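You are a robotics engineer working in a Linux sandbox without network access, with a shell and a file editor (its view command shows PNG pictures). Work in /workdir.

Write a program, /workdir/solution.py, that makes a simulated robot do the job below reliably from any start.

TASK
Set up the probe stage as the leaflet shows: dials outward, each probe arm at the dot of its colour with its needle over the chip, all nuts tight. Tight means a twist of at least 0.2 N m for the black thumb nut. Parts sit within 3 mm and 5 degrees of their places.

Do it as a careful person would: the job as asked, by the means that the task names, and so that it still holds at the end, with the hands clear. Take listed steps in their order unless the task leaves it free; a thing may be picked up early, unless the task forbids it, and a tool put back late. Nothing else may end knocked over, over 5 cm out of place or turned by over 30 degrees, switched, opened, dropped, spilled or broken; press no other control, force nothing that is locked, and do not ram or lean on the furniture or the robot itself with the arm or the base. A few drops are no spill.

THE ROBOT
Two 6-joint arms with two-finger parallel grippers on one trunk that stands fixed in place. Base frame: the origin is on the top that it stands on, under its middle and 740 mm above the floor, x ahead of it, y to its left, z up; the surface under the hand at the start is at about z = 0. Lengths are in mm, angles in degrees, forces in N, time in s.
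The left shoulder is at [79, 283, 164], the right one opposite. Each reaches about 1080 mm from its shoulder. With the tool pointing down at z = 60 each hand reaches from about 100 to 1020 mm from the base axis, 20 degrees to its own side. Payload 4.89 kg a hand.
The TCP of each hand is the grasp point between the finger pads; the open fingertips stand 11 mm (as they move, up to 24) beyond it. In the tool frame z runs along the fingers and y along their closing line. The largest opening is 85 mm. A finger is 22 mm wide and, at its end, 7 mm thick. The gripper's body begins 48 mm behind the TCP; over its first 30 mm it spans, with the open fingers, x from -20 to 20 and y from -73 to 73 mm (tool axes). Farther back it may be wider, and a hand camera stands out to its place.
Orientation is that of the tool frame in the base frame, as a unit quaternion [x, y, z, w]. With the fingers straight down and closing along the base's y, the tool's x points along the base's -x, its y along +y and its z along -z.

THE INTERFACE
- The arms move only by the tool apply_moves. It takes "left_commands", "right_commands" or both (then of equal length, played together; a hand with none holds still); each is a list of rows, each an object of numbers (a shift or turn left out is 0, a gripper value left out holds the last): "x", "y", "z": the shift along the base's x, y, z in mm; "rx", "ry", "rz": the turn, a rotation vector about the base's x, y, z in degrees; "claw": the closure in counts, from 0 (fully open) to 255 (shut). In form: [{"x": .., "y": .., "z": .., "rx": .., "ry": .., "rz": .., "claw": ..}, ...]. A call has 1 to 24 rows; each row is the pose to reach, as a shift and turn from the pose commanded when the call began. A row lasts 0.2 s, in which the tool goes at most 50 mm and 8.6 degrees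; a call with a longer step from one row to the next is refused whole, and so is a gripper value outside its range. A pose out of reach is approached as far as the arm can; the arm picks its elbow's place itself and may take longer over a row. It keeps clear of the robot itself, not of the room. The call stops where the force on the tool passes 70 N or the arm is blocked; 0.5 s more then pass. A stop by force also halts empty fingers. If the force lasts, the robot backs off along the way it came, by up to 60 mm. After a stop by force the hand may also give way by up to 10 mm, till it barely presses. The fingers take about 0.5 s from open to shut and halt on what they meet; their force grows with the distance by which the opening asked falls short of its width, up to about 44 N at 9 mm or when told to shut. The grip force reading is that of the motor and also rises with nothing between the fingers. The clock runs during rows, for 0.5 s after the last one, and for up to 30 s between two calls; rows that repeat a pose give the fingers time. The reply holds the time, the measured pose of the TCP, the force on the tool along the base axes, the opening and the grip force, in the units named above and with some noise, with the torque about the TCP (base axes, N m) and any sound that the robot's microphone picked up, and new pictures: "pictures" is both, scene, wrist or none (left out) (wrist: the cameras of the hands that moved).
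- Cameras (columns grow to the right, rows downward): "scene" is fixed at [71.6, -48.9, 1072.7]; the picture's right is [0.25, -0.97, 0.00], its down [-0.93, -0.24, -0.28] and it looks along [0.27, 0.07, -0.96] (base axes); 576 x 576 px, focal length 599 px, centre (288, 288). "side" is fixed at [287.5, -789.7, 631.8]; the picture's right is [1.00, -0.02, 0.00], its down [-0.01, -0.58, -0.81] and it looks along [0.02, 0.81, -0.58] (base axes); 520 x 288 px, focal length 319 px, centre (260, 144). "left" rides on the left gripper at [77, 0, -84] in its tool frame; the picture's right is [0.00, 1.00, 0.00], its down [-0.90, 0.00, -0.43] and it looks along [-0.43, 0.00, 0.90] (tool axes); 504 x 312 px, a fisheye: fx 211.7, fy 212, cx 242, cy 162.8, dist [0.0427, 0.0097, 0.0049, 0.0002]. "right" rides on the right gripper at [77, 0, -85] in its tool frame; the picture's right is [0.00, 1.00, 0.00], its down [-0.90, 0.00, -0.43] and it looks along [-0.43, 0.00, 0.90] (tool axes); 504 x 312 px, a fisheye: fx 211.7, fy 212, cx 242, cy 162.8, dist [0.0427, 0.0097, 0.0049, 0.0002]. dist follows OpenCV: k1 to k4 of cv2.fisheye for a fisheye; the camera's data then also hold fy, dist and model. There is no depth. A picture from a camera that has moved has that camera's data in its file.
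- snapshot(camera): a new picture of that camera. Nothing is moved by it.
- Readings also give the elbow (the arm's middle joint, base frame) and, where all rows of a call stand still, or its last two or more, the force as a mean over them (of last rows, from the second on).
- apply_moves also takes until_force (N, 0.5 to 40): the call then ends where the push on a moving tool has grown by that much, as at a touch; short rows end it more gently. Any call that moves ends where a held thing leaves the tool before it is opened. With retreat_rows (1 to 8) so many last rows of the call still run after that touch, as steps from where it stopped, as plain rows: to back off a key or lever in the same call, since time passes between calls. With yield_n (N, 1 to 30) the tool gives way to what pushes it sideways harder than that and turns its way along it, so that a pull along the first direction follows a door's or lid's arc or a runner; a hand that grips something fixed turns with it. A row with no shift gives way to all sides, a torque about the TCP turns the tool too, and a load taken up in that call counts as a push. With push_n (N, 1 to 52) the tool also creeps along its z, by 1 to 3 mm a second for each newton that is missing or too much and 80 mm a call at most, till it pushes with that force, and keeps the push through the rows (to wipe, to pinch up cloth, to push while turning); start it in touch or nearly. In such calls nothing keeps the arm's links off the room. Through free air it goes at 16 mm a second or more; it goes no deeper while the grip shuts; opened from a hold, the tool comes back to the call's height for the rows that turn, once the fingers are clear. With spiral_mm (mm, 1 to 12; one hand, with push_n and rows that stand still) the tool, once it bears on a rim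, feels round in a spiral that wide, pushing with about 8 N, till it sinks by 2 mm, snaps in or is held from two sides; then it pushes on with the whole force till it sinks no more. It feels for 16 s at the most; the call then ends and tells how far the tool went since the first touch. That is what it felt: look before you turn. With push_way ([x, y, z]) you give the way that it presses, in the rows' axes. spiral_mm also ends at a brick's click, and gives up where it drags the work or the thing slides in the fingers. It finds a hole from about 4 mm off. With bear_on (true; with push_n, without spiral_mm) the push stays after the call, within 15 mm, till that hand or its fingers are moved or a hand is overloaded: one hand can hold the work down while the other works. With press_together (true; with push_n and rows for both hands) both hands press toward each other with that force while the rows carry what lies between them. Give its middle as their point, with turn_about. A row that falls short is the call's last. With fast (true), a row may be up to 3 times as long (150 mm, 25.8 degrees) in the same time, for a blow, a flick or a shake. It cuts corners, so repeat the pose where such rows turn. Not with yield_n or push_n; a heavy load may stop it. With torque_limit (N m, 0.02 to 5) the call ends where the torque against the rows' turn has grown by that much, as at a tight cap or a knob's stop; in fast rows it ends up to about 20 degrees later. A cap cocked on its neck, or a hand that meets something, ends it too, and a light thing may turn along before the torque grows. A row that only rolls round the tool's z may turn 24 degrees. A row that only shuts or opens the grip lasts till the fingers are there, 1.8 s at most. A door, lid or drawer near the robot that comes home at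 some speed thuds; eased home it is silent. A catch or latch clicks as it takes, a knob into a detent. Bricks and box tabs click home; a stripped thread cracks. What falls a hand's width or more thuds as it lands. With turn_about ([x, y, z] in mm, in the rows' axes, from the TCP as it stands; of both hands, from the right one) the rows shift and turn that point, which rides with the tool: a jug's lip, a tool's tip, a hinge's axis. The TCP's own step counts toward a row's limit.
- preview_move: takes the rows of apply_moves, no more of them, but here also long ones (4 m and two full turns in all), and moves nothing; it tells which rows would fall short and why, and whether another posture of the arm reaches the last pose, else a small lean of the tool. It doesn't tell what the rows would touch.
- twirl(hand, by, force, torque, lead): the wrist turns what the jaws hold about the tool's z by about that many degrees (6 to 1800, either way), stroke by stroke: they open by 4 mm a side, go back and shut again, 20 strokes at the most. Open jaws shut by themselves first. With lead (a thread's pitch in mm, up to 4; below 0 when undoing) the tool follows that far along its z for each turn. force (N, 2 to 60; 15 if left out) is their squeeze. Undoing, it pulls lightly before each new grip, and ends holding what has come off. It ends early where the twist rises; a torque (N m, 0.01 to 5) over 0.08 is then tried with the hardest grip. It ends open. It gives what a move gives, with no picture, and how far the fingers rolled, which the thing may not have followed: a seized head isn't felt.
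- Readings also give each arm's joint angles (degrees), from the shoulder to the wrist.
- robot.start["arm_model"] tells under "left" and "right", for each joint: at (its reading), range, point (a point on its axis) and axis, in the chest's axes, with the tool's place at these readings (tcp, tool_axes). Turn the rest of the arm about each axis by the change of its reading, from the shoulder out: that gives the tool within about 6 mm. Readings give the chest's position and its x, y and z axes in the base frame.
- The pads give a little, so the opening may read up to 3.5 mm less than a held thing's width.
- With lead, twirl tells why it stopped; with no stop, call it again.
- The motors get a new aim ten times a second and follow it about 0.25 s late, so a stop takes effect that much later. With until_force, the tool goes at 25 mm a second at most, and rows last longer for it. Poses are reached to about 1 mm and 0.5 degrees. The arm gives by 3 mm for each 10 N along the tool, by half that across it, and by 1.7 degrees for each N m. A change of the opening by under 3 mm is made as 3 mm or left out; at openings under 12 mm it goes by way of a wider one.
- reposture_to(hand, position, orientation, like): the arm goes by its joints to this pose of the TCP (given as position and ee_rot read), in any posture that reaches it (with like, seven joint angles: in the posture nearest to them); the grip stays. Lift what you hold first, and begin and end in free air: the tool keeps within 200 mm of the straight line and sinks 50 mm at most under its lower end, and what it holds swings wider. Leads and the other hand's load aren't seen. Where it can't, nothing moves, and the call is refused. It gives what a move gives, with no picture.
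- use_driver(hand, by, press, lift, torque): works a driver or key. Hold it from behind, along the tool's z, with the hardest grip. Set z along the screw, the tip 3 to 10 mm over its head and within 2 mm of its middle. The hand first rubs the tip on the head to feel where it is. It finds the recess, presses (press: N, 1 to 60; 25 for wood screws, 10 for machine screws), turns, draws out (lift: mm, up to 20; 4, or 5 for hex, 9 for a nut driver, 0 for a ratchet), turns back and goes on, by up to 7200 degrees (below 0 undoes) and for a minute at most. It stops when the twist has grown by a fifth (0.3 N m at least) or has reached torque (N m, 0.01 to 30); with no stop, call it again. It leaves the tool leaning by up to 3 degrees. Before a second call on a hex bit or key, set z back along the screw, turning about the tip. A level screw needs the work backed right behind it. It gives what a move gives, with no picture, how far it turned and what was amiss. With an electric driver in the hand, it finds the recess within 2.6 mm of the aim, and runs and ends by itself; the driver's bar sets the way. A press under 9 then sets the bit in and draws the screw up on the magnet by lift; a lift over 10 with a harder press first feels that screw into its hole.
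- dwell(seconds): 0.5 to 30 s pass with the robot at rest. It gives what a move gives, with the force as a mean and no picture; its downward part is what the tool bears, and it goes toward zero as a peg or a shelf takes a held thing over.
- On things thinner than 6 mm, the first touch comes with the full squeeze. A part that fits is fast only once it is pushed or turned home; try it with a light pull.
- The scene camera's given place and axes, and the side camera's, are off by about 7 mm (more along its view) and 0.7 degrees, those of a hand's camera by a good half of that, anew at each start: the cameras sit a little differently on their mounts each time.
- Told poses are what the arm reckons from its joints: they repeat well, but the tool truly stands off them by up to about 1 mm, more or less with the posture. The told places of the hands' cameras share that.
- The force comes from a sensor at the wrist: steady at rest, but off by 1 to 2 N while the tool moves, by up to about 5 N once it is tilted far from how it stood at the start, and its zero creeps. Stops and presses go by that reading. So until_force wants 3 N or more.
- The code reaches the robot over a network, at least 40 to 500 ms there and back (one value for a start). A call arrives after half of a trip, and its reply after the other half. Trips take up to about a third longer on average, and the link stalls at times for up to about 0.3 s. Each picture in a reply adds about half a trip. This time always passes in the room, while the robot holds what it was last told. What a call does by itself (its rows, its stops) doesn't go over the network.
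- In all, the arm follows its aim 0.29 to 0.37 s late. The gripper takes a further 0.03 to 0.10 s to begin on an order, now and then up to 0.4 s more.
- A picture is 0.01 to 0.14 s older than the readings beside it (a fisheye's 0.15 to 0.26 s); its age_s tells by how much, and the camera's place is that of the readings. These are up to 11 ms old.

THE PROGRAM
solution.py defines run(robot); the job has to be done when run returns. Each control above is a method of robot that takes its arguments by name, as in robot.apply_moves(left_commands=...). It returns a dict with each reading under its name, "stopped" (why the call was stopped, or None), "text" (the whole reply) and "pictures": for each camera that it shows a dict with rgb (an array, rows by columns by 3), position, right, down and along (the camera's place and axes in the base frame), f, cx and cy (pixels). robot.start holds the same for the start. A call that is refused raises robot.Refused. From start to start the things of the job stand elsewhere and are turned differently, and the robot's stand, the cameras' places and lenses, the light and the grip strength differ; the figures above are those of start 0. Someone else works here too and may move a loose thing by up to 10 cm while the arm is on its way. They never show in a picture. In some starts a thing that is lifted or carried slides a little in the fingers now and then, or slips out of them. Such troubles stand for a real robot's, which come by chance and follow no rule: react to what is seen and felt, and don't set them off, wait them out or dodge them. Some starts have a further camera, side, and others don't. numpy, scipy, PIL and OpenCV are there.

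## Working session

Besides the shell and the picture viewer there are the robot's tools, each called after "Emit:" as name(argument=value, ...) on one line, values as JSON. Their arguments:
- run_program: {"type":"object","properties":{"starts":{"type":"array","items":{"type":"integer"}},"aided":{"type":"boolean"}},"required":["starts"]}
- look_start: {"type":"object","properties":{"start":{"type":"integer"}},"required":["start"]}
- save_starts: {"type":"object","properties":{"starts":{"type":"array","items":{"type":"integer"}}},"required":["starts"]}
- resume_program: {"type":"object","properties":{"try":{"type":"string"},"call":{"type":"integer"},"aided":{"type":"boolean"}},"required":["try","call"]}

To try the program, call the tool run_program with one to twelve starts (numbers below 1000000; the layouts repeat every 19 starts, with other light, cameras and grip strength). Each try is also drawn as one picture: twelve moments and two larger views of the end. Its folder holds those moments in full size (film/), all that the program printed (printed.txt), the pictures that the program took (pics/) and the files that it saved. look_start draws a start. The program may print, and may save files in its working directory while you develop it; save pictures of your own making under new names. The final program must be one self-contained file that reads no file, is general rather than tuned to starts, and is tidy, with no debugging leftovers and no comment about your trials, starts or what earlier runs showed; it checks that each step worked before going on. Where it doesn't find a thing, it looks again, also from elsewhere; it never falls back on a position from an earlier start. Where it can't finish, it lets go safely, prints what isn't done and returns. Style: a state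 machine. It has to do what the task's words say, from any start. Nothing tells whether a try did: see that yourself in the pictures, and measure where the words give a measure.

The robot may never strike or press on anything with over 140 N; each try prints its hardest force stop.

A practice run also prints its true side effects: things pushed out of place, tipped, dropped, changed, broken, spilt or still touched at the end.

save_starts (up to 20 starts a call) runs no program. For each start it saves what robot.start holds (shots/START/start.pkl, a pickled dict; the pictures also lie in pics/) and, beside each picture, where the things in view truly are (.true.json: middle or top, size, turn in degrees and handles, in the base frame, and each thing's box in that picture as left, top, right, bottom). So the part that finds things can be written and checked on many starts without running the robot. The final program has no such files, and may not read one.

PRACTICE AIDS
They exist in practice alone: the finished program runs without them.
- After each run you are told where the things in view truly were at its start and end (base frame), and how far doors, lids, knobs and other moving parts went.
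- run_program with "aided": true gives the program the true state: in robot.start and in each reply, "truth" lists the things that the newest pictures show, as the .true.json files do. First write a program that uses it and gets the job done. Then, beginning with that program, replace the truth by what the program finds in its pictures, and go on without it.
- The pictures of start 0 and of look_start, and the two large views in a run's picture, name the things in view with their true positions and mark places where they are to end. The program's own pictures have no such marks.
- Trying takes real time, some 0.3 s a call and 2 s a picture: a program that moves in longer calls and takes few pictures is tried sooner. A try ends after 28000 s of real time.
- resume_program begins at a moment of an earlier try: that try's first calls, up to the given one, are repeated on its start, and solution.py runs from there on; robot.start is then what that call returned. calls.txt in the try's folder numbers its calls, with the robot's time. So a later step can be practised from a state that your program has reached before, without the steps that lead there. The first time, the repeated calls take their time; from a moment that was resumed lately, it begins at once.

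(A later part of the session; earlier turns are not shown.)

```bash
cd /workdir; cat dev/src/60_job.py
```

```text
# --------------------------------------------------------------------------------------
# The job
# --------------------------------------------------------------------------------------

class Seat:
    """Where a part belongs, in the stage's frame; ledges are the heights over it at which the part may catch."""

    def __init__(self, kind, name, T, ledges):
        self.kind, self.name, self.pose, self.ledges = kind, name, T, ledges
        self.turns_freely = kind in (CHUCK, NUT)
        self.part, self.is_tight, self.is_done = None, False, False

    def poses(self, stage):
        return [stage @ self.pose @ pose(R=turn(Z, yaw)) for yaw in (range(0, 360, 30) if self.turns_freely else [0])]

    def misfit(self, stage, part):
        """How far a part is off sideways and in height, and by what angles it is tilted and turned."""
        T = inverse(stage @ self.pose) @ part.pose
        offset = apply(T, self.kind.centre) - self.kind.centre
        return math.hypot(*offset[:2]), offset[2], angle(T[:3, 2], Z), 0.0 if self.turns_freely else heading(T[:, 0])

    def holds(self, stage, part):
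        if part is None or part.kind is not self.kind:
            return False
        aside, above, tilt, twist = self.misfit(stage, part)
        lowest, highest = (-NUT_TRAVEL - 2.5, 3.5) if self.kind is NUT else (-2.5, 2.3)
        return aside < 2.4 and lowest < above < highest and tilt < (10 if self.kind.is_round else 6) and abs(twist) < 4.5


NUT_TRAVEL, NUT_PITCH, NUT_TORQUE = 7.5, 1.25, 0.3
THREAD_END = 69.0


def leaflet_steps(colours):
    """The seats, step by step as the leaflet lists them."""
    chuck = Seat(CHUCK, "the chuck", pose((0, 0, PLATE_TOP)), [8.0])
    carrier = Seat(CARRIER, "the chip carrier", pose((0, 0, PLATE_TOP + 12), turn(Z, -90)), [4.0])
    stations = []
    for direction, colour in zip(STATIONS, colours):
        stack = ((POSITIONER, PLATE_TOP, [PLATE_TOP + 6]), (PROBE_ARMS[colour], PLATE_TOP + 30, [PLATE_TOP + 34]),
                 (NUT, PLATE_TOP + 42 + NUT_TRAVEL, []))
        stations.append([Seat(kind, f"the {kind.name} at the {COLOUR_NAMES[colour]} dot", station_frame(direction, z),
                              [level - z for level in (STUD_TOP, THREAD_END, *guides) if level > z])
                         for kind, z, guides in stack])
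    return [[chuck], [carrier], *zip(*stations)]


def creeping(T, height, ledges):
    """Poses from a height straight down to a little under T, in short steps where a touch is likely."""
    way = []
    while height > -3.5:
        height -= np.clip(min(abs(height - 1 - ledge) for ledge in (*ledges, 0)) - 1.5, 1, 4)
        way.append(shifted(T, height * Z))
    return way


class Hold:
    """A part between the fingers of an arm."""

    SLIDES = list(itertools.product(((0, 0), (4, 0), (-4, 0), (0, 3.5)), (0, 9, -9, 20, -20)))

    def __init__(self, arm, kind, planned, slack):
        self.arm, self.kind, self.planned, self.slack = arm, kind, planned, slack
        self.grip, self.origin = planned, arm.pose

    @property
    def pose(self):
        return self.arm.pose @ inverse(self.grip.pose)

    @property
    def load(self):
        return apply(inverse(self.grip.pose), self.kind.feet)

    @property
    def is_firm(self):
        return -4.0 < self.arm.opening - self.grip.width < 2.5

    @property
    def has_slid(self):
        d = difference(self.planned.pose, self.grip.pose)
        return np.linalg.norm(d[:3]) > 4.5 or np.linalg.norm(d[3:5]) > 9

    def measure(self, bench):
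        """Looks where the part sits in the fingers; a slide straight along the line of sight is not believed."""
        if not self.is_firm:
            raise Setback(f"the {self.kind.name} has left the fingers")
        view, tool = self.arm.cell.view(self.arm), self.arm.pose
        search, fits = bench.search(self.kind, [view]), []
        pivot = tool @ pose((0, 0, fingertip(self.grip.width) - 4))
        sight = unit(apply(inverse(pivot), view.eye))
        for (aside, out), pitch in self.SLIDES:
            spreads = (0.6 if out else 2.0, 0.8, 1.2 if out else 0.4, 0.7, 3.0, 3.0 if self.kind is CARRIER else 0.7)
            start = nudged(pivot, (aside, 0, out, 0, pitch, 0)) @ inverse(pivot) @ self.pose
            fit = search.sharpen(start, spreads, (3, 2, 1.5, 1.5), tool[:3, :3])
            slide = (inverse(pivot) @ fit.pose @ inverse(self.pose) @ pivot)[:3, 3]
            unseen = abs(slide @ sight) - 1.4 * abs(slide @ np.cross(sight, Y))
            fits.append((fit.merit - 25 * bool(fits) - 40 * max(unseen - 1, 0), fit))
        best = max(fits, key=lambda item: item[0])[1]
        if best.support < 0.3:
            raise Setback(f"the {self.kind.name} is not seen where the fingers should hold it")
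        self.grip = Grip(inverse(best.pose) @ tool, self.grip.width, 0.0)
        return view

    def height_over(self, target):
        return self.pose[2, 3] - target[2, 3]

    def lower(self, target, ledges, force):
        """Takes the part straight down toward a pose until it touches something."""
        self.arm.follow(creeping(target @ self.grip.pose, self.height_over(target), ledges), until_force=force)
        if not self.is_firm:
            raise Setback(f"the {self.kind.name} has left the fingers")

    def sink(self, target, ledges):
        """Lowers the part and feels its way past what it catches on; tells whether it got home."""
        halfway = min(ledges[-1] / 2 + 0.2, 3)
        for _ in range(len(ledges) + 2):
            self.lower(target, ledges, 7)
            caught_at = self.height_over(target)
            if caught_at < halfway - 1.3:
                return True
            is_held = self.arm.cell.call("apply_moves", **self.arm.rows([self.arm.pose] * 2),
                                         push_n=9, spiral_mm=5, push_way=[0, 0, -1])
            if self.height_over(target) > caught_at - 1.5:
                return caught_at < halfway + bool(is_held)
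            target = shifted(self.pose, -self.height_over(target) * Z)
        return False

    def lift(self, distance):
        self.arm.move(steps(self.arm.pose, shifted(self.arm.pose, distance * Z), 10))


State = enum.Enum("State", "LOCATE CALIBRATE SURVEY CHOOSE SEARCH INSPECT APPROACH MAKE_ROOM GRASP CARRY SET_DOWN "
                           "INSERT CHECK TIGHTEN RECOVER REVIEW FINISH")


class Job:
    """The state machine: each state is the method of its name, and returns the next state."""

    MOST_SETBACKS, MOST_SURVEYS, MOST_STATES = 12, 3, 600

    def __init__(self, robot):
        self.robot, self.cell = robot, Cell(robot)
        self.bench, self.steps = self.cell.bench, []
        self.open_seats, self.seat, self.part = [], None, None
        self.hold, self.planner, self.plan, self.target = None, None, None, None
        self.stage_in_doubt, self.lost_at, self.in_the_way, self.last_view = True, None, False, None
        self.setbacks, self.surveys, self.troubles, self.banned = 0, 0, [], []

    def run(self):
        state = State.LOCATE
        try:
            for _ in range(self.MOST_STATES):
                state = self.advance(state)
                if state is State.FINISH:
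                    break
        finally:
            self.finish()

    def advance(self, state):
        try:
            return getattr(self, state.name.lower())()
        except (Setback, self.robot.Refused) as setback:
            print(f"{state.name.lower()}: {setback}")
            self.count_setback()
            return State.RECOVER if self.setbacks < self.MOST_SETBACKS else State.FINISH

    def count_setback(self):
        """Counts the setbacks since the last part was fitted, and notes where they came about."""
        self.setbacks += 1
        if self.part is not None:
            self.troubles.append(self.part.centre)

    def locate(self):
        """Finds the stage."""
        for arm in self.cell.arms.values():
            if arm.pose[2, 3] < 335:
                arm.move(steps(arm.pose, shifted(arm.pose, (340 - arm.pose[2, 3]) * Z)))
        for hand, place in (("left", (290, 60, 300)), ("right", (290, -110, 320)), ("left", (290, 200, 330)),
                            ("right", (320, 0, 380))):
            arm = self.cell.active = self.cell.arms[hand]
            try:
                arm.travel(tool_pose(place), opening=FULL_OPENING)
            except NoWay:
                continue
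            stage = find_stage(arm.picture())
            if stage is not None:
                self.bench.place_stage(stage)
                self.cell.update_room()
                return State.CALIBRATE
        raise Setback("the stage is not in sight")

    def calibrate(self):
        """Measures the stage and how each camera sits on its mount, and reads the dots."""
        stages, all_pictures = [], []
        for arm in sorted(self.cell.arms.values(), key=lambda arm: arm is not self.cell.active):
            side, middle, pictures = SIDE[arm.hand], self.bench.stage[:3, 3], []
            facing = heading(middle - arm.linkage.base) + 15 * side
            for aside, yaw, height in ((0, -100, 135), (0, 0, 135), (0, 100, 135), (110, 60, 230), (0, 50, 170), (0, -50, 170)):
                if len(pictures) < 4:
                    try:
                        arm.travel(tool_pose(middle + [0, side * aside, height], facing + side * yaw), opening=FULL_OPENING)
                    except NoWay:
                        continue
                    pictures.append(arm.picture())
            if len(pictures) < 3:
                raise NoWay(f"the {arm.hand} camera cannot look at the stage from enough sides")
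            mount, stage, support = calibrate(pictures, self.bench.stage, self.bench.fitted_solids())
            if support < 0.45:
                raise Setback(f"the {arm.hand} camera's pictures do not agree on the stage")
            self.cell.active, arm.mount = arm, mount
            stages.append(stage)
            all_pictures += pictures
        self.bench.place_stage(between(*stages, 0.5))
        if not self.steps:
            self.bench.board = self.bench.stage
            self.steps = leaflet_steps(dot_colours(all_pictures, self.bench.stage))
        self.stage_in_doubt = False
        self.cell.update_room()
        return State.SURVEY

    def cover(self, spots, distance, views):
        """Adds views until each spot is seen from two sides."""
        for spot in spots:
            for _ in range(2):
                showing = [view for view in views if view.picture.shows(spot[None], MAST + STAGE.core.at(self.bench.stage))[0]
                           and np.linalg.norm(view.eye - spot) < distance + 100 and angle(view.eye - spot, Z) < 48]
                view = self.cell.look_at(spot, distance, (20, 5, 35), showing) if len(showing) < 2 else None
                if view is None:
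                    break
                views.append(view)
        return views

    def survey(self):
        """Looks all over the bench for the parts; farther and closer if that has been in vain."""
        y0, side = self.bench.board[1, 3], SIDE[self.cell.active.hand]
        xs, ys = ((450, 320, 180, 40), (90, 230, 380)) if not self.surveys else ((500, 380, 260, 130, 0, -100), (50, 190, 330, 480))
        spots = [np.array([x, y0 + way * y, 15.0]) for way in (side, -side) for row, y in enumerate(ys) for x in xs[::(-1) ** row]]
        spots = [spot + (PLATE.at(self.bench.stage).distance(spot)[0] < 10) * 50 * Z for spot in spots
                 if self.cell.furniture.distance(spot)[0] > 10
                 and all(np.linalg.norm((spot - arm.linkage.base)[:2]) > 110 for arm in self.cell.arms.values())]
        views = self.cover(spots, 300 - 25 * self.surveys, [])
        self.bench.loose = []
        self.bench.find_leaflet(views)
        reach = 520 + 120 * bool(self.surveys)
        self.bench.take_stock(views, (420 - reach, reach + 20, y0 - reach, y0 + reach))
        self.cell.update_room()
        self.surveys += 1
        return State.CHOOSE

    def choose(self):
        """Picks the next part within the first step of the leaflet that is not done."""
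        self.seat, self.part, self.in_the_way = None, None, False
        open_steps = ([seat for seat in step if not seat.is_done] for step in self.steps)
        self.open_seats = next(filter(None, open_steps), [])
        if not self.open_seats:
            return State.REVIEW
        self.seat = next((seat for seat in self.open_seats if seat.part), None)
        if self.seat:
            return State.CHECK
        parts = [part for part in self.bench.loose if any(seat.kind is part.kind for seat in self.open_seats)]
        if parts:
            self.part = min(parts, key=self.effort)
            return State.INSPECT
        return State.SURVEY if self.surveys < self.MOST_SURVEYS else State.FINISH

    def effort(self, part):
        """Near parts come first; those that lie badly, under others or where something went wrong come last."""
        others = sum((other.solids for other in self.bench.loose if other is not part), Solids())
        covered = not others.clears(apply(shifted(part.pose, 8 * Z), part.kind.cloud), 1)
        return (np.linalg.norm(part.centre - self.cell.active.pose[:3, 3]) + 300 * (part.pose[2, 2] < 0.9) + 500 * covered
                + 400 * sum(np.linalg.norm(part.centre - place) < 40 for place in self.troubles))

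    def search(self):
        """Looks round the place where a part was lost; if that was near the chip carrier, it needs a new check."""
        place, self.lost_at = np.r_[self.lost_at[:2], 0.0], None
        place[2] = self.bench.ground().under(place) + 12
        missing, views = sum(map(self.bench.missing, Bench.STOCK)), []
        for spots in ([place], circle(place, 100, 4)):
            self.cover(spots, 230, views)
            self.bench.take_stock(views, (place[0] - 190, place[0] + 190, place[1] - 190, place[1] + 190))
            if sum(map(self.bench.missing, Bench.STOCK)) < missing:
                break
        self.cell.update_room()
        if np.linalg.norm(place - self.bench.stage[:3, 3]) < 90:
            self.steps[1][0].is_done = False
        return State.CHOOSE

    def look_closely(self, part, views):
        """Adds close views until they leave no doubt about a part's pose; returns its sighting, or None."""
        found = None
        for count in range(len(views), 5):
            from_side = part.kind.needle is not None and count % 2
            view = self.cell.look_at(part.centre, 170, (55, 45, 35) if from_side else (35, 20, 50), views,
                                     part.pose[:3, 0] if from_side else None)
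            views += [view] if view else []
            if count > 0:
                found = self.bench.search(part.kind, views, part).around(part.centre, 14, [part.pose])
                if view is None or (found.lead > 30 if found else count > 1):
                    break
        return found

    def inspect(self):
        """Measures the chosen part, and sees whether its neighbours still lie as they did."""
< truncated lines 305-310 >
...no longer there")
        self.part = found
        self.bench.loose = [other for other in self.bench.loose if not (other.kind is found.kind and other.overlaps(found))]
        self.bench.loose.append(found)
        self.seat = next((seat for seat in self.open_seats if seat.holds(self.bench.stage, found)), None)
        if self.seat:
            self.seat.part = found
            return State.CHECK
        self.bench.revise(views, found)
        self.cell.update_room()
        return State.APPROACH

    def make_plan(self):
        seats = [T for seat in self.open_seats if seat.kind is self.part.kind and not self.in_the_way
                 for T in seat.poses(self.bench.stage)]
        self.planner = Planner(self.cell, self.part, seats, self.banned)
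        return self.planner.shortest_plan(self.part.pose)

    def approach(self):
        """Brings the fingers before the part, by the best plan that the robot has room for."""
        for _ in range(6):
            self.plan = self.make_plan()
            if self.plan is None:
                break
            arm, grip = self.plan.arm, self.plan.grip
            tool, self.cell.active = self.part.pose @ grip.pose, arm
            arm.set_opening(grip.width + self.plan.slack)
            try:
                arm.travel(backed(tool, HOVER), then=[tool, self.cell.lifted(tool, arm.opening)])
                return State.GRASP
            except NoWay:
                self.banned.append((arm, tool))
        return State.MAKE_ROOM

    def make_room(self):
        """Turns to a neighbour that may keep the fingers from the part, or else draws the part into the open."""
        self.count_setback()
        cloud = apply(self.part.pose, self.part.kind.cloud)
        gaps = [(other.solids.distance(cloud).min(), other) for other in self.bench.loose if other is not self.part]
        gap, nearest = min(gaps, key=lambda item: item[0], default=(np.inf, None))
        is_hemmed_in = self.cell.elbow_room(self.part.centre) < 70
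        if is_hemmed_in and self.drag():
            return State.INSPECT
        if gap < 45 and not self.in_the_way:
            self.part, self.in_the_way = nearest, True
            return State.INSPECT
        if not is_hemmed_in and self.drag():
            return State.INSPECT
        self.banned = []
        raise Setback(f"there is no way to take the {self.part.kind.name}")

    def drag(self):
        """Lays the shut fingertips lightly on the part and slides it; tells whether there was a way to do so."""
        for arm, tool, shift in itertools.islice(self.planner.drags(self.part.pose), 10):
            self.cell.active, end = arm, shifted(tool, shift)
            arm.set_opening(0)
            try:
                arm.travel(backed(shifted(tool, 12 * Z), 30), then=[shifted(tool, 12 * Z), tool, end])
            except NoWay:
                continue
            arm.move(steps(arm.pose, shifted(tool, 12 * Z), 10))
            arm.follow(creeping(shifted(tool, -3 * Z), 15, [3]), until_force=3)
            start = arm.pose
            self.cell.call("apply_moves", **arm.rows(steps(start, shifted(start, shift), 4)), push_n=3, push_way=[0, 0, -1])
            self.part.pose = shifted(self.part.pose, (arm.pose - start)[:3, 3] * [1, 1, 0])
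            arm.move(steps(arm.pose, shifted(arm.pose, HOVER * Z), 10))
            return True
        return False

    def grasp(self):
        """Takes the part and lifts it."""
        (_, arm, grip, slack), part = self.plan, self.part
        spreads = (1.5, 1.5, 0.3, 0.3, 0.3, 0.1 if part.kind in (CHUCK, NUT) else 1.5)
        seen = self.bench.search(part.kind, [self.cell.view(arm)], part).sharpen(part.pose, spreads, (3, 2, 1.5, 1.5))
        if not seen.is_plausible or np.linalg.norm(seen.centre - part.centre) > 3.5:
            raise Setback(f"the {part.kind.name} is not where it was seen")
        tool = seen.pose @ grip.pose
        arm.move(steps(arm.pose, backed(tool, 25), 15))
        stopped = arm.follow(steps(arm.pose, tool, 3) + [tool], until_force=6)
        if stopped and np.linalg.norm(arm.pose[:3, 3] - tool[:3, 3]) > 2:
            self.banned.append((arm, tool))
            raise Setback(f"the fingers touched something on their way to the {part.kind.name}")
        arm.set_opening(0)
        hold = Hold(arm, part.kind, grip, slack)
        if not hold.is_firm:
            self.banned.append((arm, tool))
            arm.set_opening(grip.width + slack)
            raise Setback(f"the fingers did not close on the {part.kind.name} as they should")
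        self.hold = hold
        self.bench.forget(part)
        over_plate = PLATE.at(self.bench.stage).grown(15).distance(part.centre * [1, 1, 0])[0] < 0
        height = max(LIFT, STUD_TOP + 12 - apply(part.pose, part.kind.feet)[:, 2].min()) if over_plate else LIFT
        arm.move(steps(arm.pose, self.cell.lifted(arm.pose, grip.width, height), 10))
        self.cell.update_room()
        return State.CARRY

    def carry(self):
        """Brings the part over its seat, or over a place from which it can be taken in a better way."""
        hold = self.hold
        hold.measure(self.bench)
        grip = hold.grip if hold.has_slid else hold.planned
        for is_seat, self.target, hold.slack in self.planner.destinations(hold.arm, grip, hold.pose, self.plan.moves):
            self.seat = self.seat_at(self.target) if is_seat else None
            hover = shifted(self.target, (self.seat.ledges[0] + 12 if is_seat else 18) * Z)
            try:
                hold.arm.travel(hover @ hold.grip.pose, hold.load, then=[self.target @ hold.grip.pose])
            except NoWay:
                continue
            return State.INSERT if is_seat else State.SET_DOWN
        self.banned.append((hold.arm, hold.origin))
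        raise NoWay(f"the {hold.kind.name} cannot be brought to its place as it is held")

    def seat_at(self, T):
        return min((seat for seat in self.open_seats if seat.kind is self.hold.kind),
                   key=lambda seat: np.linalg.norm((self.bench.stage @ seat.pose - T)[:3, 3]))

    def let_go(self):
        """Opens the fingers and draws back; returns the part as it should lie now."""
        hold, self.hold = self.hold, None
        part = Sighting(hold.kind, hold.pose)
        self.bench.loose.append(part)
        hold.arm.set_opening(hold.grip.width + hold.slack)
        hold.arm.move(steps(hold.arm.pose, backed(hold.arm.pose, HOVER), 12) + [backed(hold.arm.pose, HOVER)])
        return part

    def set_down(self):
        """Puts the part down on the board."""
        hold = self.hold
        hold.measure(self.bench)
        hold.arm.move(steps(hold.arm.pose, shifted(self.target, 10 * Z) @ hold.grip.pose, 10))
        hold.lower(self.target, [], 4)
        self.part = self.let_go()
        self.cell.update_room()
        return State.CHOOSE if self.in_the_way else State.INSPECT

    def stage_as_seen(self, views):
        """The stage's pose by these views alone, which takes out most of the arm's own error."""
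        others = self.bench.fitted_solids() + (self.hold.kind.solids.at(self.hold.pose).grown(1) if self.hold else Solids())
        stage, support = fit_pose([view.picture for view in views], STAGE, self.bench.stage,
                                  (1.5, 1.5, 0.3, 0.03, 0.03, 0.4), (4, 3, 2, 1.5, 1.5), others)
        if support < 0.33:
            self.stage_in_doubt = True
            raise Setback("the stage is not where it was")
        return stage

    def line_up(self):
        """Brings the part just above its pin, rim or stud; returns the pose that it is to be lowered to."""
        hold = self.hold
        for _ in range(3):
            view = hold.measure(self.bench)
            target = self.stage_as_seen([view]) @ inverse(self.bench.stage) @ self.target
            tool = shifted(target, (self.seat.ledges[0] + 6) * Z) @ hold.grip.pose
            if angle(tool[:3, 2], -Z) > Planner.STEEPEST_AT_SEAT + 15 or not hold.arm.fits(tool):
                raise Setback(f"the {hold.kind.name} has turned in the fingers")
            aside, twist = np.linalg.norm((tool - hold.arm.pose)[:2, 3]), difference(hold.arm.pose, tool)[3:]
            hold.arm.move(steps(hold.arm.pose, tool, 8, 4) + [tool])
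            if aside < 2 and np.linalg.norm(twist) < 3:
                break
        return target

    def insert(self):
        """Lowers the part into its seat, and lets go once it has sunk home."""
        hold, seat = self.hold, self.seat
        for _ in range(3):
            target = self.line_up()
            if hold.sink(target, seat.ledges):
                seat.part = self.let_go()
                self.last_view = self.cell.view(hold.arm)
                return State.CHECK
            hold.lift(max(seat.ledges[0] + 10 - hold.height_over(target), 5))
        raise Setback(f"{seat.name} does not go into its place")

    def check(self):
        """Sees whether the part sits as it should; if not, it counts as loose again."""
        seat, bench = self.seat, self.bench
        views, self.last_view = [self.last_view] if self.last_view else [], None
        found = self.look_closely(seat.part, views)
        stage = self.stage_as_seen(views)
        bench.place_stage(stage)
        bench.forget(seat.part)
        if not seat.holds(stage, found):
            self.lost_at, seat.part, seat.is_tight = None if found else seat.part.centre, None, False
            bench.loose += [found] if found else []
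            raise Setback(f"{seat.name} does not sit as it should")
        above = seat.misfit(stage, found)[1] if seat.kind is NUT else 0.0
        seat.part = Sighting(seat.kind, shifted(bench.stage @ seat.pose, above * Z))
        bench.fitted.append(seat.part)
        self.cell.update_room()
        if seat.kind is NUT and not (seat.is_tight and above < 2.3 - NUT_TRAVEL):
            return State.TIGHTEN
        seat.is_done, self.setbacks, self.surveys, self.banned = True, 0, 0, []
        return State.CHOOSE

    def reach_nut(self):
        """Puts the open fingers of one hand round the nut on its stud; returns the arm."""
        place = apply(self.seat.part.pose, (0, 0, 5 + fingertip(26)))
        options = []
        for arm, yaw in itertools.product(self.cell.arms.values(), range(0, 360, 30)):
            sweep = [tool_pose(place, yaw + roll) for roll in range(-120, 121, 60)]
            options.append((arm.cramp(sweep, margin=-180) + 10 * (arm is not self.cell.active) + arm.cramp(sweep[2:3], 20)
                            + 0.02 * abs(wrap(yaw - lean_and_yaw(arm.pose)[1])), arm, sweep))
        for cost, arm, sweep in sorted(options, key=lambda option: option[0])[:4]:
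            try:
                arm.travel(backed(sweep[2], 30), opening=40, then=sweep[2:3], beside=sweep)
            except NoWay:
                continue
            search = self.bench.search(NUT, [self.cell.view(arm)], self.seat.part)
            nut = search.sharpen(self.seat.part.pose, (1.5, 1.5, 0.2, 0.1, 0.1, 0.1), (3, 2, 1.5, 1.5))
            if not nut.is_plausible:
                raise Setback(f"{self.seat.name} is not where it was seen")
            tool = shifted(sweep[2], (nut.centre - self.seat.part.centre) * [1, 1, 0])
            if arm.follow(steps(arm.pose, tool, 4) + [tool], until_force=6):
                raise Setback("the fingers touched something on their way to the nut")
            return arm
        raise NoWay(f"no hand can get at {self.seat.name}")

    def tighten(self):
        """Screws the nut down until the wrist feels the twist that is asked for."""
        seat = self.seat
        was_stuck, seat.is_tight = seat.is_tight, False
        arm = self.reach_nut()
        top = arm.pose[2, 3]
        if was_stuck:
            self.count_setback()
            self.cell.call("twirl", hand=arm.hand, by=-240, force=15, lead=-NUT_PITCH)
        for _ in range(6):
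            stopped = self.cell.call("twirl", hand=arm.hand, by=1200, force=15, torque=NUT_TORQUE, lead=NUT_PITCH)
            if stopped or top - arm.pose[2, 3] > NUT_TRAVEL + 2:
                break
        seat.is_tight = bool(stopped) and "rose to the torque" in stopped
        seat.part.pose = shifted(seat.part.pose, (arm.pose[2, 3] - top) * Z)
        arm.set_opening(40)
        arm.move(steps(arm.pose, backed(arm.pose, HOVER), 12) + [backed(arm.pose, HOVER)])
        if not seat.is_tight:
            raise Setback(f"{seat.name} has not come tight")
        self.last_view = self.cell.view(arm)
        return State.CHECK

    def recover(self):
        """Gets the hand free and empty, so that the step can begin anew."""
        hold, arm, self.last_view = self.hold, self.cell.active, None
        if hold and hold.is_firm:
            self.put_back()
        elif hold:
            self.hold, self.lost_at = None, hold.pose[:3, 3]
            arm.set_opening(hold.grip.width + hold.slack)
        if not self.cell.skyline.clears(apply(arm.pose, hand_points(0.0)[0]), 0):
            arm.follow(steps(arm.pose, backed(arm.pose, 40), 10), until_force=15)
        self.cell.update_room()
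        if self.stage_in_doubt:
            return State.LOCATE
        return State.CHOOSE if self.lost_at is None else State.SEARCH

    def put_back(self):
        """Sets the held part down on a free place, else where it came from, else where the hand is."""
        hold, failed = self.hold, self.hold.pose
        places = Planner(self.cell, Sighting(hold.kind, failed), [], []).destinations(hold.arm, hold.grip, failed, 1)
        for tool in [T @ hold.grip.pose for _, T, _ in places] + [hold.origin]:
            try:
                hold.arm.travel(shifted(tool, 25 * Z), hold.load, then=[tool])
                break
            except NoWay:
                continue
        height = apply(hold.pose, hold.kind.feet)[:, 2].min()
        hold.lower(shifted(hold.pose, -height * Z), [BOARD_TOP, PLATE_TOP], 4)
        self.let_go()

    def review(self):
        """Takes a last look at the chip carrier and at the nuts, which hold all the rest."""
        for seat in (*self.steps[1], *self.steps[-1]):
            views = []
            found = self.look_closely(seat.part, views)
            seat.is_done = seat.holds(self.stage_as_seen(views), found)
        return State.FINISH

    def finish(self):
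        """Lets go of whatever is held, takes both hands clear and tells what is not done."""
        for action in [self.put_back] * bool(self.hold) + [arm.withdraw for arm in self.cell.arms.values()]:
            try:
                action()
            except (Setback, self.robot.Refused) as setback:
                print(f"finish: {setback}")
        undone = [seat.name for step in self.steps for seat in step if not seat.is_done] if self.steps else ["everything"]
        print("Not done: " + ", ".join(undone) if undone else "The probe stage is set up and all nuts are tight.")


def run(robot):
    Job(robot).run()
```

```bash
cd /workdir; sed -n 303,312p dev/src/60_job.py; cat dev/src/50_motion.py
```

```text
    def inspect(self):
        """Measures the chosen part, and sees whether its neighbours still lie as they did."""
        views = []
        found = self.look_closely(self.part, views)
        self.bench.forget(self.part)
        if found is None or any(found.overlaps(other) for other in self.bench.fitted):
            self.lost_at = self.part.centre
            raise Setback(f"the {self.part.kind.name} is no longer there")
        self.part = found
        self.bench.loose = [other for other in self.bench.loose if not (other.kind is found.kind and other.overlaps(found))]
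# --------------------------------------------------------------------------------------
# Moving the arms
# --------------------------------------------------------------------------------------

HOVER, LIFT = 45.0, 48.0


class Setback(Exception):
    """A step that did not work out and that may be tried anew."""


class NoWay(Setback):
    """A pose that the hand cannot get to."""


def claw_for(opening):
    return int(round(np.clip(255 * (1 - opening / FULL_OPENING), 0, 255)))


def steps(A, B, length=45.0, degrees=8.0):
    """Poses along the straight way from A to B, without A."""
    d = difference(A, B)
    count = max(1, math.ceil(np.linalg.norm(d[:3]) / length), math.ceil(np.linalg.norm(d[3:]) / degrees))
    return [between(A, B, (i + 1) / count) for i in range(count)]


def backed(T, distance):
    """The tool pose drawn back along the fingers."""
    return T @ pose((0, 0, -distance))


def lean_and_yaw(T):
    """Splits an orientation into a yaw with the fingers down and a lean that follows it."""
    lean = unit(np.cross(-Z, T[:3, 2])) * angle(-Z, T[:3, 2])
    return lean, heading(turn_by(-lean) @ -T[:3, 0])


def sphere_gap(a, b):
    """The smallest gap between two sets of spheres (x, y, z, radius)."""
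    distances = np.linalg.norm(a[:, None, :3] - b[None, :, :3], axis=2)
    return float((distances - a[:, 3:] - b[:, 3]).min())


class Posture:
    """An arm's joint angles at a tool pose, and spheres for the room that the robot keeps round it."""

    COUNTS = (3, 5, 5, 13, 4, 11, 4, 4, 4)
    FOOT, SHOULDER, TRUNK, FOREARM = COUNTS[0], sum(COUNTS[:3]), sum(COUNTS[:4]), sum(COUNTS[:6])
    HAND = np.array([[0, 24, 10, 34], [0, -24, 10, 34], [0, 40, -32, 39], [0, -40, -32, 39], [1, 45, -73, 47],
                     [1, -45, -73, 47], [-20, 0, -99, 61], [80, 0, -102, 39]], float)
    POST = np.linspace((14, -2, 33, 20), (-70, -5, 246, 20), 8)

    def __init__(self, T, joints, links):
        self.joints = joints
        self.links = np.vstack([np.column_stack([a + np.outer(np.arange(count) / (count - 1), b - a), [radius] * count])
                                for (a, b, radius), count in zip(links, self.COUNTS)])
        self.hand = np.column_stack([apply(T, self.HAND[:, :3]), self.HAND[:, 3]])
        self.spheres = np.vstack([self.links, self.hand])
        self.own_gap = sphere_gap(self.spheres[self.FOREARM:], np.vstack([self.links[self.FOOT:self.TRUNK], self.POST]))

    def gap(self, other):
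        """How much more room than it needs the arm has from itself and from the other arm."""
        return min(self.own_gap, sphere_gap(self.spheres[self.FOOT:], other.spheres[self.FOOT:]))


class Arm:
    """One arm with its gripper and camera."""

    LEAST_GAP, FAIR_GAP, AMPLE_GAP = -3.0, 8.0, 28.0
    MOST_BEND = 158.0
    PARK_FACINGS = (25, 55, 85, 115, 140, 165, 0)
    LEVELS = (95, 120, 150, 210, 280, 360, 440)
    HUBS = ((300, 0, 150), (290, -200, 125), (330, 200, 200), (300, -100, 280))

    def __init__(self, cell, hand):
        self.cell, self.hand = cell, hand
        start = cell.readings
        self.linkage = Linkage(hand, start["arm_model"][hand], np.array(start["chest position"], float))
        self.mount = np.zeros(6)
        parks = [self.park_pose(SIDE[hand] * facing) for facing in self.PARK_FACINGS]
        self.parks = [(T, self.posture(T)) for T in parks]

    @property
    def other(self):
        return self.cell.arms[OTHER[self.hand]]

    @property
    def pose(self):
        return pose(self.reading("position"), Rotation.from_quat(self.reading("ee_rot")).as_matrix())

    @property
    def opening(self):
        return float(self.reading("opening"))

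    def reading(self, name):
        return self.cell.readings[f"{self.hand}_{name}"]

    def park_pose(self, facing):
        place = self.linkage.base * [1, 1, 0] + turn(Z, facing) @ [370, self.linkage.offsets[2], 370]
        return tool_pose(place, facing)

    def posture(self, T):
        solved = self.linkage.solve(T)
        return solved and Posture(T, *solved)

    def fits(self, T, margin=3.0):
        """The posture at a tool pose if that is in reach, and the arm clear of itself and the room."""
        posture = self.posture(T)
        if (not posture or not self.linkage.within_range(posture.joints, margin)
                or posture.joints[2] > self.MOST_BEND or not 25 < posture.joints[4] < 155
                or posture.own_gap < self.LEAST_GAP - 3 + min(margin, 3)
                or sphere_gap(posture.hand, posture.links[Posture.TRUNK:Posture.FOREARM - 3]) < 0):
            return None
        moving = posture.links[Posture.SHOULDER:]
        return posture if (self.cell.room.distance(moving[:, :3]) - moving[:, 3]).min() > 10 else None

    def cramp(self, poses, margin=3.0):
        """A cost for the arm's lack of room at these poses; infinite where it cannot take them."""
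        postures = [self.fits(T, margin) for T in poses]
        if not all(postures):
            return np.inf
        gap = max(min(p.gap(parked) for p in postures) for _, parked in self.other.parks)
        return np.inf if gap < self.LEAST_GAP else max(self.AMPLE_GAP - gap, 0) / 2 + 4 * max(self.FAIR_GAP - gap, 0)

    def sweeps(self, A, B):
        """Ways from A to B: straight, with the wrist going round the arm's base, and wide round it."""
        base, wrist = self.linkage.base * [1, 1, 0], self.linkage.hand
        (lean_a, yaw_a), (lean_b, yaw_b) = lean_and_yaw(A), lean_and_yaw(B)
        joints_a, joints_b = self.posture(A).joints, self.posture(B).joints
        swing = -SIDE[self.hand] * (joints_b[0] - joints_a[0])
        spin = wrap(yaw_b - yaw_a)
        spin += 360 * round((swing + SIDE[self.hand] * (joints_b[5] - joints_a[5]) - spin) / 360)
        for back, arc, bulge in ((0, 0, 0), (wrist, swing, 0), (wrist, swing, 70), (wrist, swing, 160)):
            a, b = (backed(T, back)[:3, 3] - base for T in (A, B))
            length = np.linalg.norm(B[:3, 3] - A[:3, 3]) * (1 + 0.6 * abs(arc) / 180) + 3 * bulge
            count = max(1, math.ceil(length / 42), math.ceil(math.hypot(spin, *(lean_b - lean_a)) / 7.8))
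            way = []
            for share in np.arange(1, count + 1) / count:
                place, lean = (turn(Z, share * arc) @ (p + share * (turn(Z, -arc) @ q - p))
                               for p, q in ((a, b), (lean_a, lean_b)))
                place += bulge * math.sin(np.pi * share) * unit(place * [1, 1, 0])
                way.append(backed(pose(base + place, turn_by(lean) @ turn(Z, yaw_a + share * spin) @ FINGERS_DOWN), -back))
            yield way

    def is_free(self, way, start, other, gap, points, solids, clearance):
        """Tells whether the arm can follow these poses with this gap, and the hand's points clear of the solids."""
        last = self.posture(start)
        for T in way:
            posture = self.fits(T, margin=0.5)
            if (not posture or np.abs(posture.joints - last.joints).max() > 45
                    or posture.gap(other) < gap or not solids.clears(apply(T, points), clearance)):
                return False
            last = posture
        return True

    def direct_routes(self, start, goal, other, load):
        """Ways up, across and down to the goal, the roomy and low ones first."""
        ends = self.posture(start), self.posture(goal)
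        points = TRAVEL_POINTS if load is None else np.vstack([TRAVEL_POINTS, load])
        lowest = max(start[2, 3], goal[2, 3])
        levels = [None, lowest] + [level for level in self.LEVELS if level > lowest + 10]
        tightest = min(end.gap(other) for end in ends) - 2
        gaps = sorted({min(self.AMPLE_GAP, tightest), min(self.FAIR_GAP, tightest), self.LEAST_GAP - 2}, reverse=True)
        for gap, level in itertools.product(gaps, levels):
            A, B = (T if level is None else shifted(T, (level - T[2, 3]) * Z) for T in (start, goal))
            rise = steps(start, A, 35) if A[2, 3] > start[2, 3] + 0.5 else []
            sink = steps(B, goal, 35) if B[2, 3] > goal[2, 3] + 0.5 else []
            if self.posture(A) and self.posture(B) and all(
                    self.is_free(way, T, other, gap, BODY_POINTS, self.cell.furniture, 2) for way, T in ((rise, start), (sink, B))):
                for way in self.sweeps(A, B):
                    if self.is_free(way, A, other, gap, points, self.cell.skyline, 6):
                        yield rise + way + sink
                        break

    def routes(self, goal, other, load=None):
        """The direct ways to the goal, and then those by way of a place in front of the robot."""
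        start = self.pose
        yield from self.direct_routes(start, goal, other, load)
        roll = np.clip((self.posture(start).joints[5] + self.posture(goal).joints[5]) / 2, -120, 120)
        for x, y, z in self.HUBS:
            place = np.array([x, SIDE[self.hand] * y, z], float)
            facing = -SIDE[self.hand] * self.posture(tool_pose(place)).joints[0]
            hub = tool_pose(place, facing + SIDE[self.hand] * roll)
            if self.fits(hub) and self.posture(hub).gap(other) > self.AMPLE_GAP:
                first = next(self.direct_routes(start, hub, other, load), None)
                second = first and next(self.direct_routes(hub, goal, other, load), None)
                if second:
                    yield first + second

    def rows(self, way, opening=None):
        start, rows, last = self.pose, [], np.zeros(3)
        for T in way:
            vector = turn_vector(T[:3, :3] @ start[:3, :3].T)
            last = min(vector, vector - 360 * unit(vector), key=lambda v: np.linalg.norm(v - last))
            rows.append(dict(zip(("x", "y", "z", "rx", "ry", "rz"), np.r_[T[:3, 3] - start[:3, 3], last].tolist())))
            if opening is not None:
                rows[-1]["claw"] = claw_for(opening)
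        return {f"{self.hand}_commands": rows}

    def allows(self, way):
        """Asks the robot whether it would follow these poses."""
        picked = sorted(set(np.linspace(0, len(way) - 1, 24).round().astype(int)))
        try:
            return "fall short" not in self.cell.robot.preview_move(**self.rows([way[i] for i in picked]))["text"]
        except self.cell.robot.Refused:
            return False

    def follow(self, way, opening=None, **options):
        """Runs through the poses; returns why the arm was stopped, or None."""
        while way:
            way = [T for A, B in zip([self.pose] + way, way) for T in steps(A, B, 48.0, 8.3)]
            count = 24 if len(way) > 48 or len(way) <= 24 else (len(way) + 1) // 2
            stopped = self.cell.call("apply_moves", **self.rows(way[:count], opening), **options)
            if stopped:
                return stopped
            if np.linalg.norm(self.pose[:3, 3] - way[:count][-1][:3, 3]) > 12:
                return "the hand fell short of its aim"
            way = way[count:]
        return None

    def move(self, way, opening=None, **options):
        """Like follow, for moves that nothing should stop."""
        stopped = self.follow(way, opening, **options)
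        if stopped:
            raise Setback(stopped)

    def set_opening(self, opening):
        return self.cell.call("apply_moves", **{f"{self.hand}_commands": [{"claw": claw_for(opening)}]})

    def travel(self, goal, load=None, opening=None, then=(), beside=()):
        """Goes to a pose through free air; the other arm makes room for it and for the poses to come."""
        ask = functools.partial(self.clear_way, goal, load, then, beside)
        way = ask() or (self.withdraw(load) and ask())
        if not way:
            raise NoWay(f"no free way for the {self.hand} hand")
        self.move(way + way[-1:], opening)

    def clear_way(self, goal, load, then, beside):
        other, postures = self.other, [self.posture(T) for T in (goal, *then, *beside)]
        if not all(postures):
            return None
        here = other.pose
        places = [(min(p.gap(there) for p in postures), np.linalg.norm(T - here), T, there)
                  for T, there in [(here, other.posture(here))] + other.parks]
        places.sort(key=lambda place: (-min(place[0], self.AMPLE_GAP), place[1]))
        for gap, _, place, there in places[:4]:
            routes = self.routes(goal, there, load)
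            first = next(routes, None) if gap > self.LEAST_GAP - 2 else None
            if first is None or (np.linalg.norm(place - other.pose) > 5 and not other.go_aside(place)):
                continue
            return next((way for way in itertools.islice(itertools.chain([first], routes), 4)
                         if self.allows(way + list(then))), None)
        return None

    def go_aside(self, place, load=None):
        routes = self.routes(place, self.other.posture(self.other.pose), load)
        way = next((way for way in itertools.islice(routes, 4) if self.allows(way)), None)
        if way:
            self.move(way)
        return bool(way)

    def withdraw(self, load=None):
        """Goes to the nearest parking place that it can get to."""
        places = sorted((T for T, _ in self.parks), key=lambda T: np.linalg.norm(T - self.pose))
        return any(self.go_aside(place, load) for place in places[:3])

    def blinds(self, posture):
        """The spheres of both arms that may stand before this arm's camera."""
        return np.vstack([posture.links[:Posture.FOREARM], self.other.posture(self.other.pose).spheres])

    def picture(self):
        data = self.cell.robot.snapshot(camera=self.hand)["pictures"][self.hand]
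        return Picture(data, self.pose, self.opening, self.mount, self.blinds(self.posture(self.pose)))

    def viewpoints(self, target, distance, tilts, glances):
        """Tool poses from which the camera sees the target, so far to the side of its axis, with what each costs."""
        here = self.pose
        joints = self.posture(here).joints
        patch = target + np.vstack([circle(np.zeros(3), 20, 4), np.zeros(3)])
        for tilt, yaw, glance in itertools.product(tilts, range(0, 360, 30), glances):
            sight = turn(Z, yaw) @ turn(Y, -tilt) @ turn(X, glance) @ -Z
            T = tool_pose((0, 0, 0), yaw, tilt - 20)
            T = shifted(T, target - distance * sight - apply(T, LENS))
            cramp = self.cramp([T], margin=10.0)
            if cramp > 6 or not self.cell.skyline.clears(apply(T, TRAVEL_POINTS), 8):
                continue
            posture, eye = self.posture(T), apply(T, LENS)
            rays, reach = unit(patch - eye), np.linalg.norm(patch - eye, axis=1) - 12
            own = np.minimum(sphere_depths(posture.links[:Posture.FOREARM], eye, rays), MAST.depths(eye, rays))
            if own[-1] < reach[-1]:
                continue
            blocked = np.mean(sphere_depths(self.blinds(posture), eye, rays) < reach) + 3 * np.mean(own < reach)
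            yield (np.linalg.norm(T[:3, 3] - here[:3, 3]) + 3 * np.abs(posture.joints - joints).max()
                   + 8 * abs(tilt - tilts[0]) + 400 * blocked + 40 * cramp), T


BODY_POINTS = (linkage(50.0) + CAMERA_CASE).surface(25.0)
TRAVEL_POINTS = (pads(FULL_OPENING) + pads(0.0) + linkage(FULL_OPENING) + CAMERA_CASE).surface(25.0)


class Cell:
    """The robot with its two arms, at the bench."""

    def __init__(self, robot):
        self.robot, self.readings, self.bench = robot, robot.start, Bench()
        self.arms = {hand: Arm(self, hand) for hand in HANDS}
        self.active = self.arms["left"]
        self.collars = sum((arm.linkage.collar for arm in self.arms.values()), Solids())
        self.update_room()

    def update_room(self):
        self.furniture, self.room, self.skyline = (
            solids + self.collars for solids in (self.bench.furniture, self.bench.blanket(38), self.bench.blanket(47)))

    def lifted(self, tool, opening, height=LIFT):
        """Where a hand goes with a part: straight up, or back along the fingers from under an arm's collar."""
        above, points = shifted(tool, height * Z), np.vstack(hand_points(opening))
        is_free = all(self.collars.clears(apply(T, points), 1.2) for T in steps(tool, above, 12))
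        return above if is_free else backed(tool, HOVER)

    def elbow_room(self, point):
        """How far a place on the table is from the feet of the arms and of the mast."""
        return min(math.hypot(*point[:2]) - 50, *(np.linalg.norm((point - arm.linkage.base)[:2]) - 75 for arm in self.arms.values()))

    def call(self, name, **arguments):
        reply = getattr(self.robot, name)(**arguments)
        self.readings = {**self.readings, **reply}
        return reply["stopped"]

    def view(self, arm):
        self.active = arm
        return View(arm.picture(), self.bench)

    def look_at(self, target, distance, tilts, earlier=(), across=None):
        """A new view of a place, from another side than the earlier ones and at best across an axis; or None.

        Where no camera can face the place, one glances at it from a little farther off.
        """
        for stance in ((distance, tilts, (0,)), (distance + 30, (20, 0, 40), (25, -25)),
                       (distance + 75, (20, 5, 35), (0, 30, -30))):
            options = []
            for arm in self.arms.values():
                for cost, T in arm.viewpoints(target, *stance):
                    sight = unit(apply(T, LENS) - target)
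                    apart = min((angle(sight, view.eye - target) for view in earlier), default=90)
                    cost += 450 * (arm is not self.active) + 3 * max(-SIDE[arm.hand] * T[1, 3] - 40, 0)
                    cost += 25 * max(45 - apart, 0) + (0 if across is None else 1200 * abs(sight @ across))
                    if apart > 14:
                        options.append((cost, arm, T))
            for _, arm, T in sorted(options, key=lambda option: option[0])[:4]:
                try:
                    arm.travel(T, opening=FULL_OPENING)
                except NoWay:
                    continue
                return self.view(arm)
        return None
```

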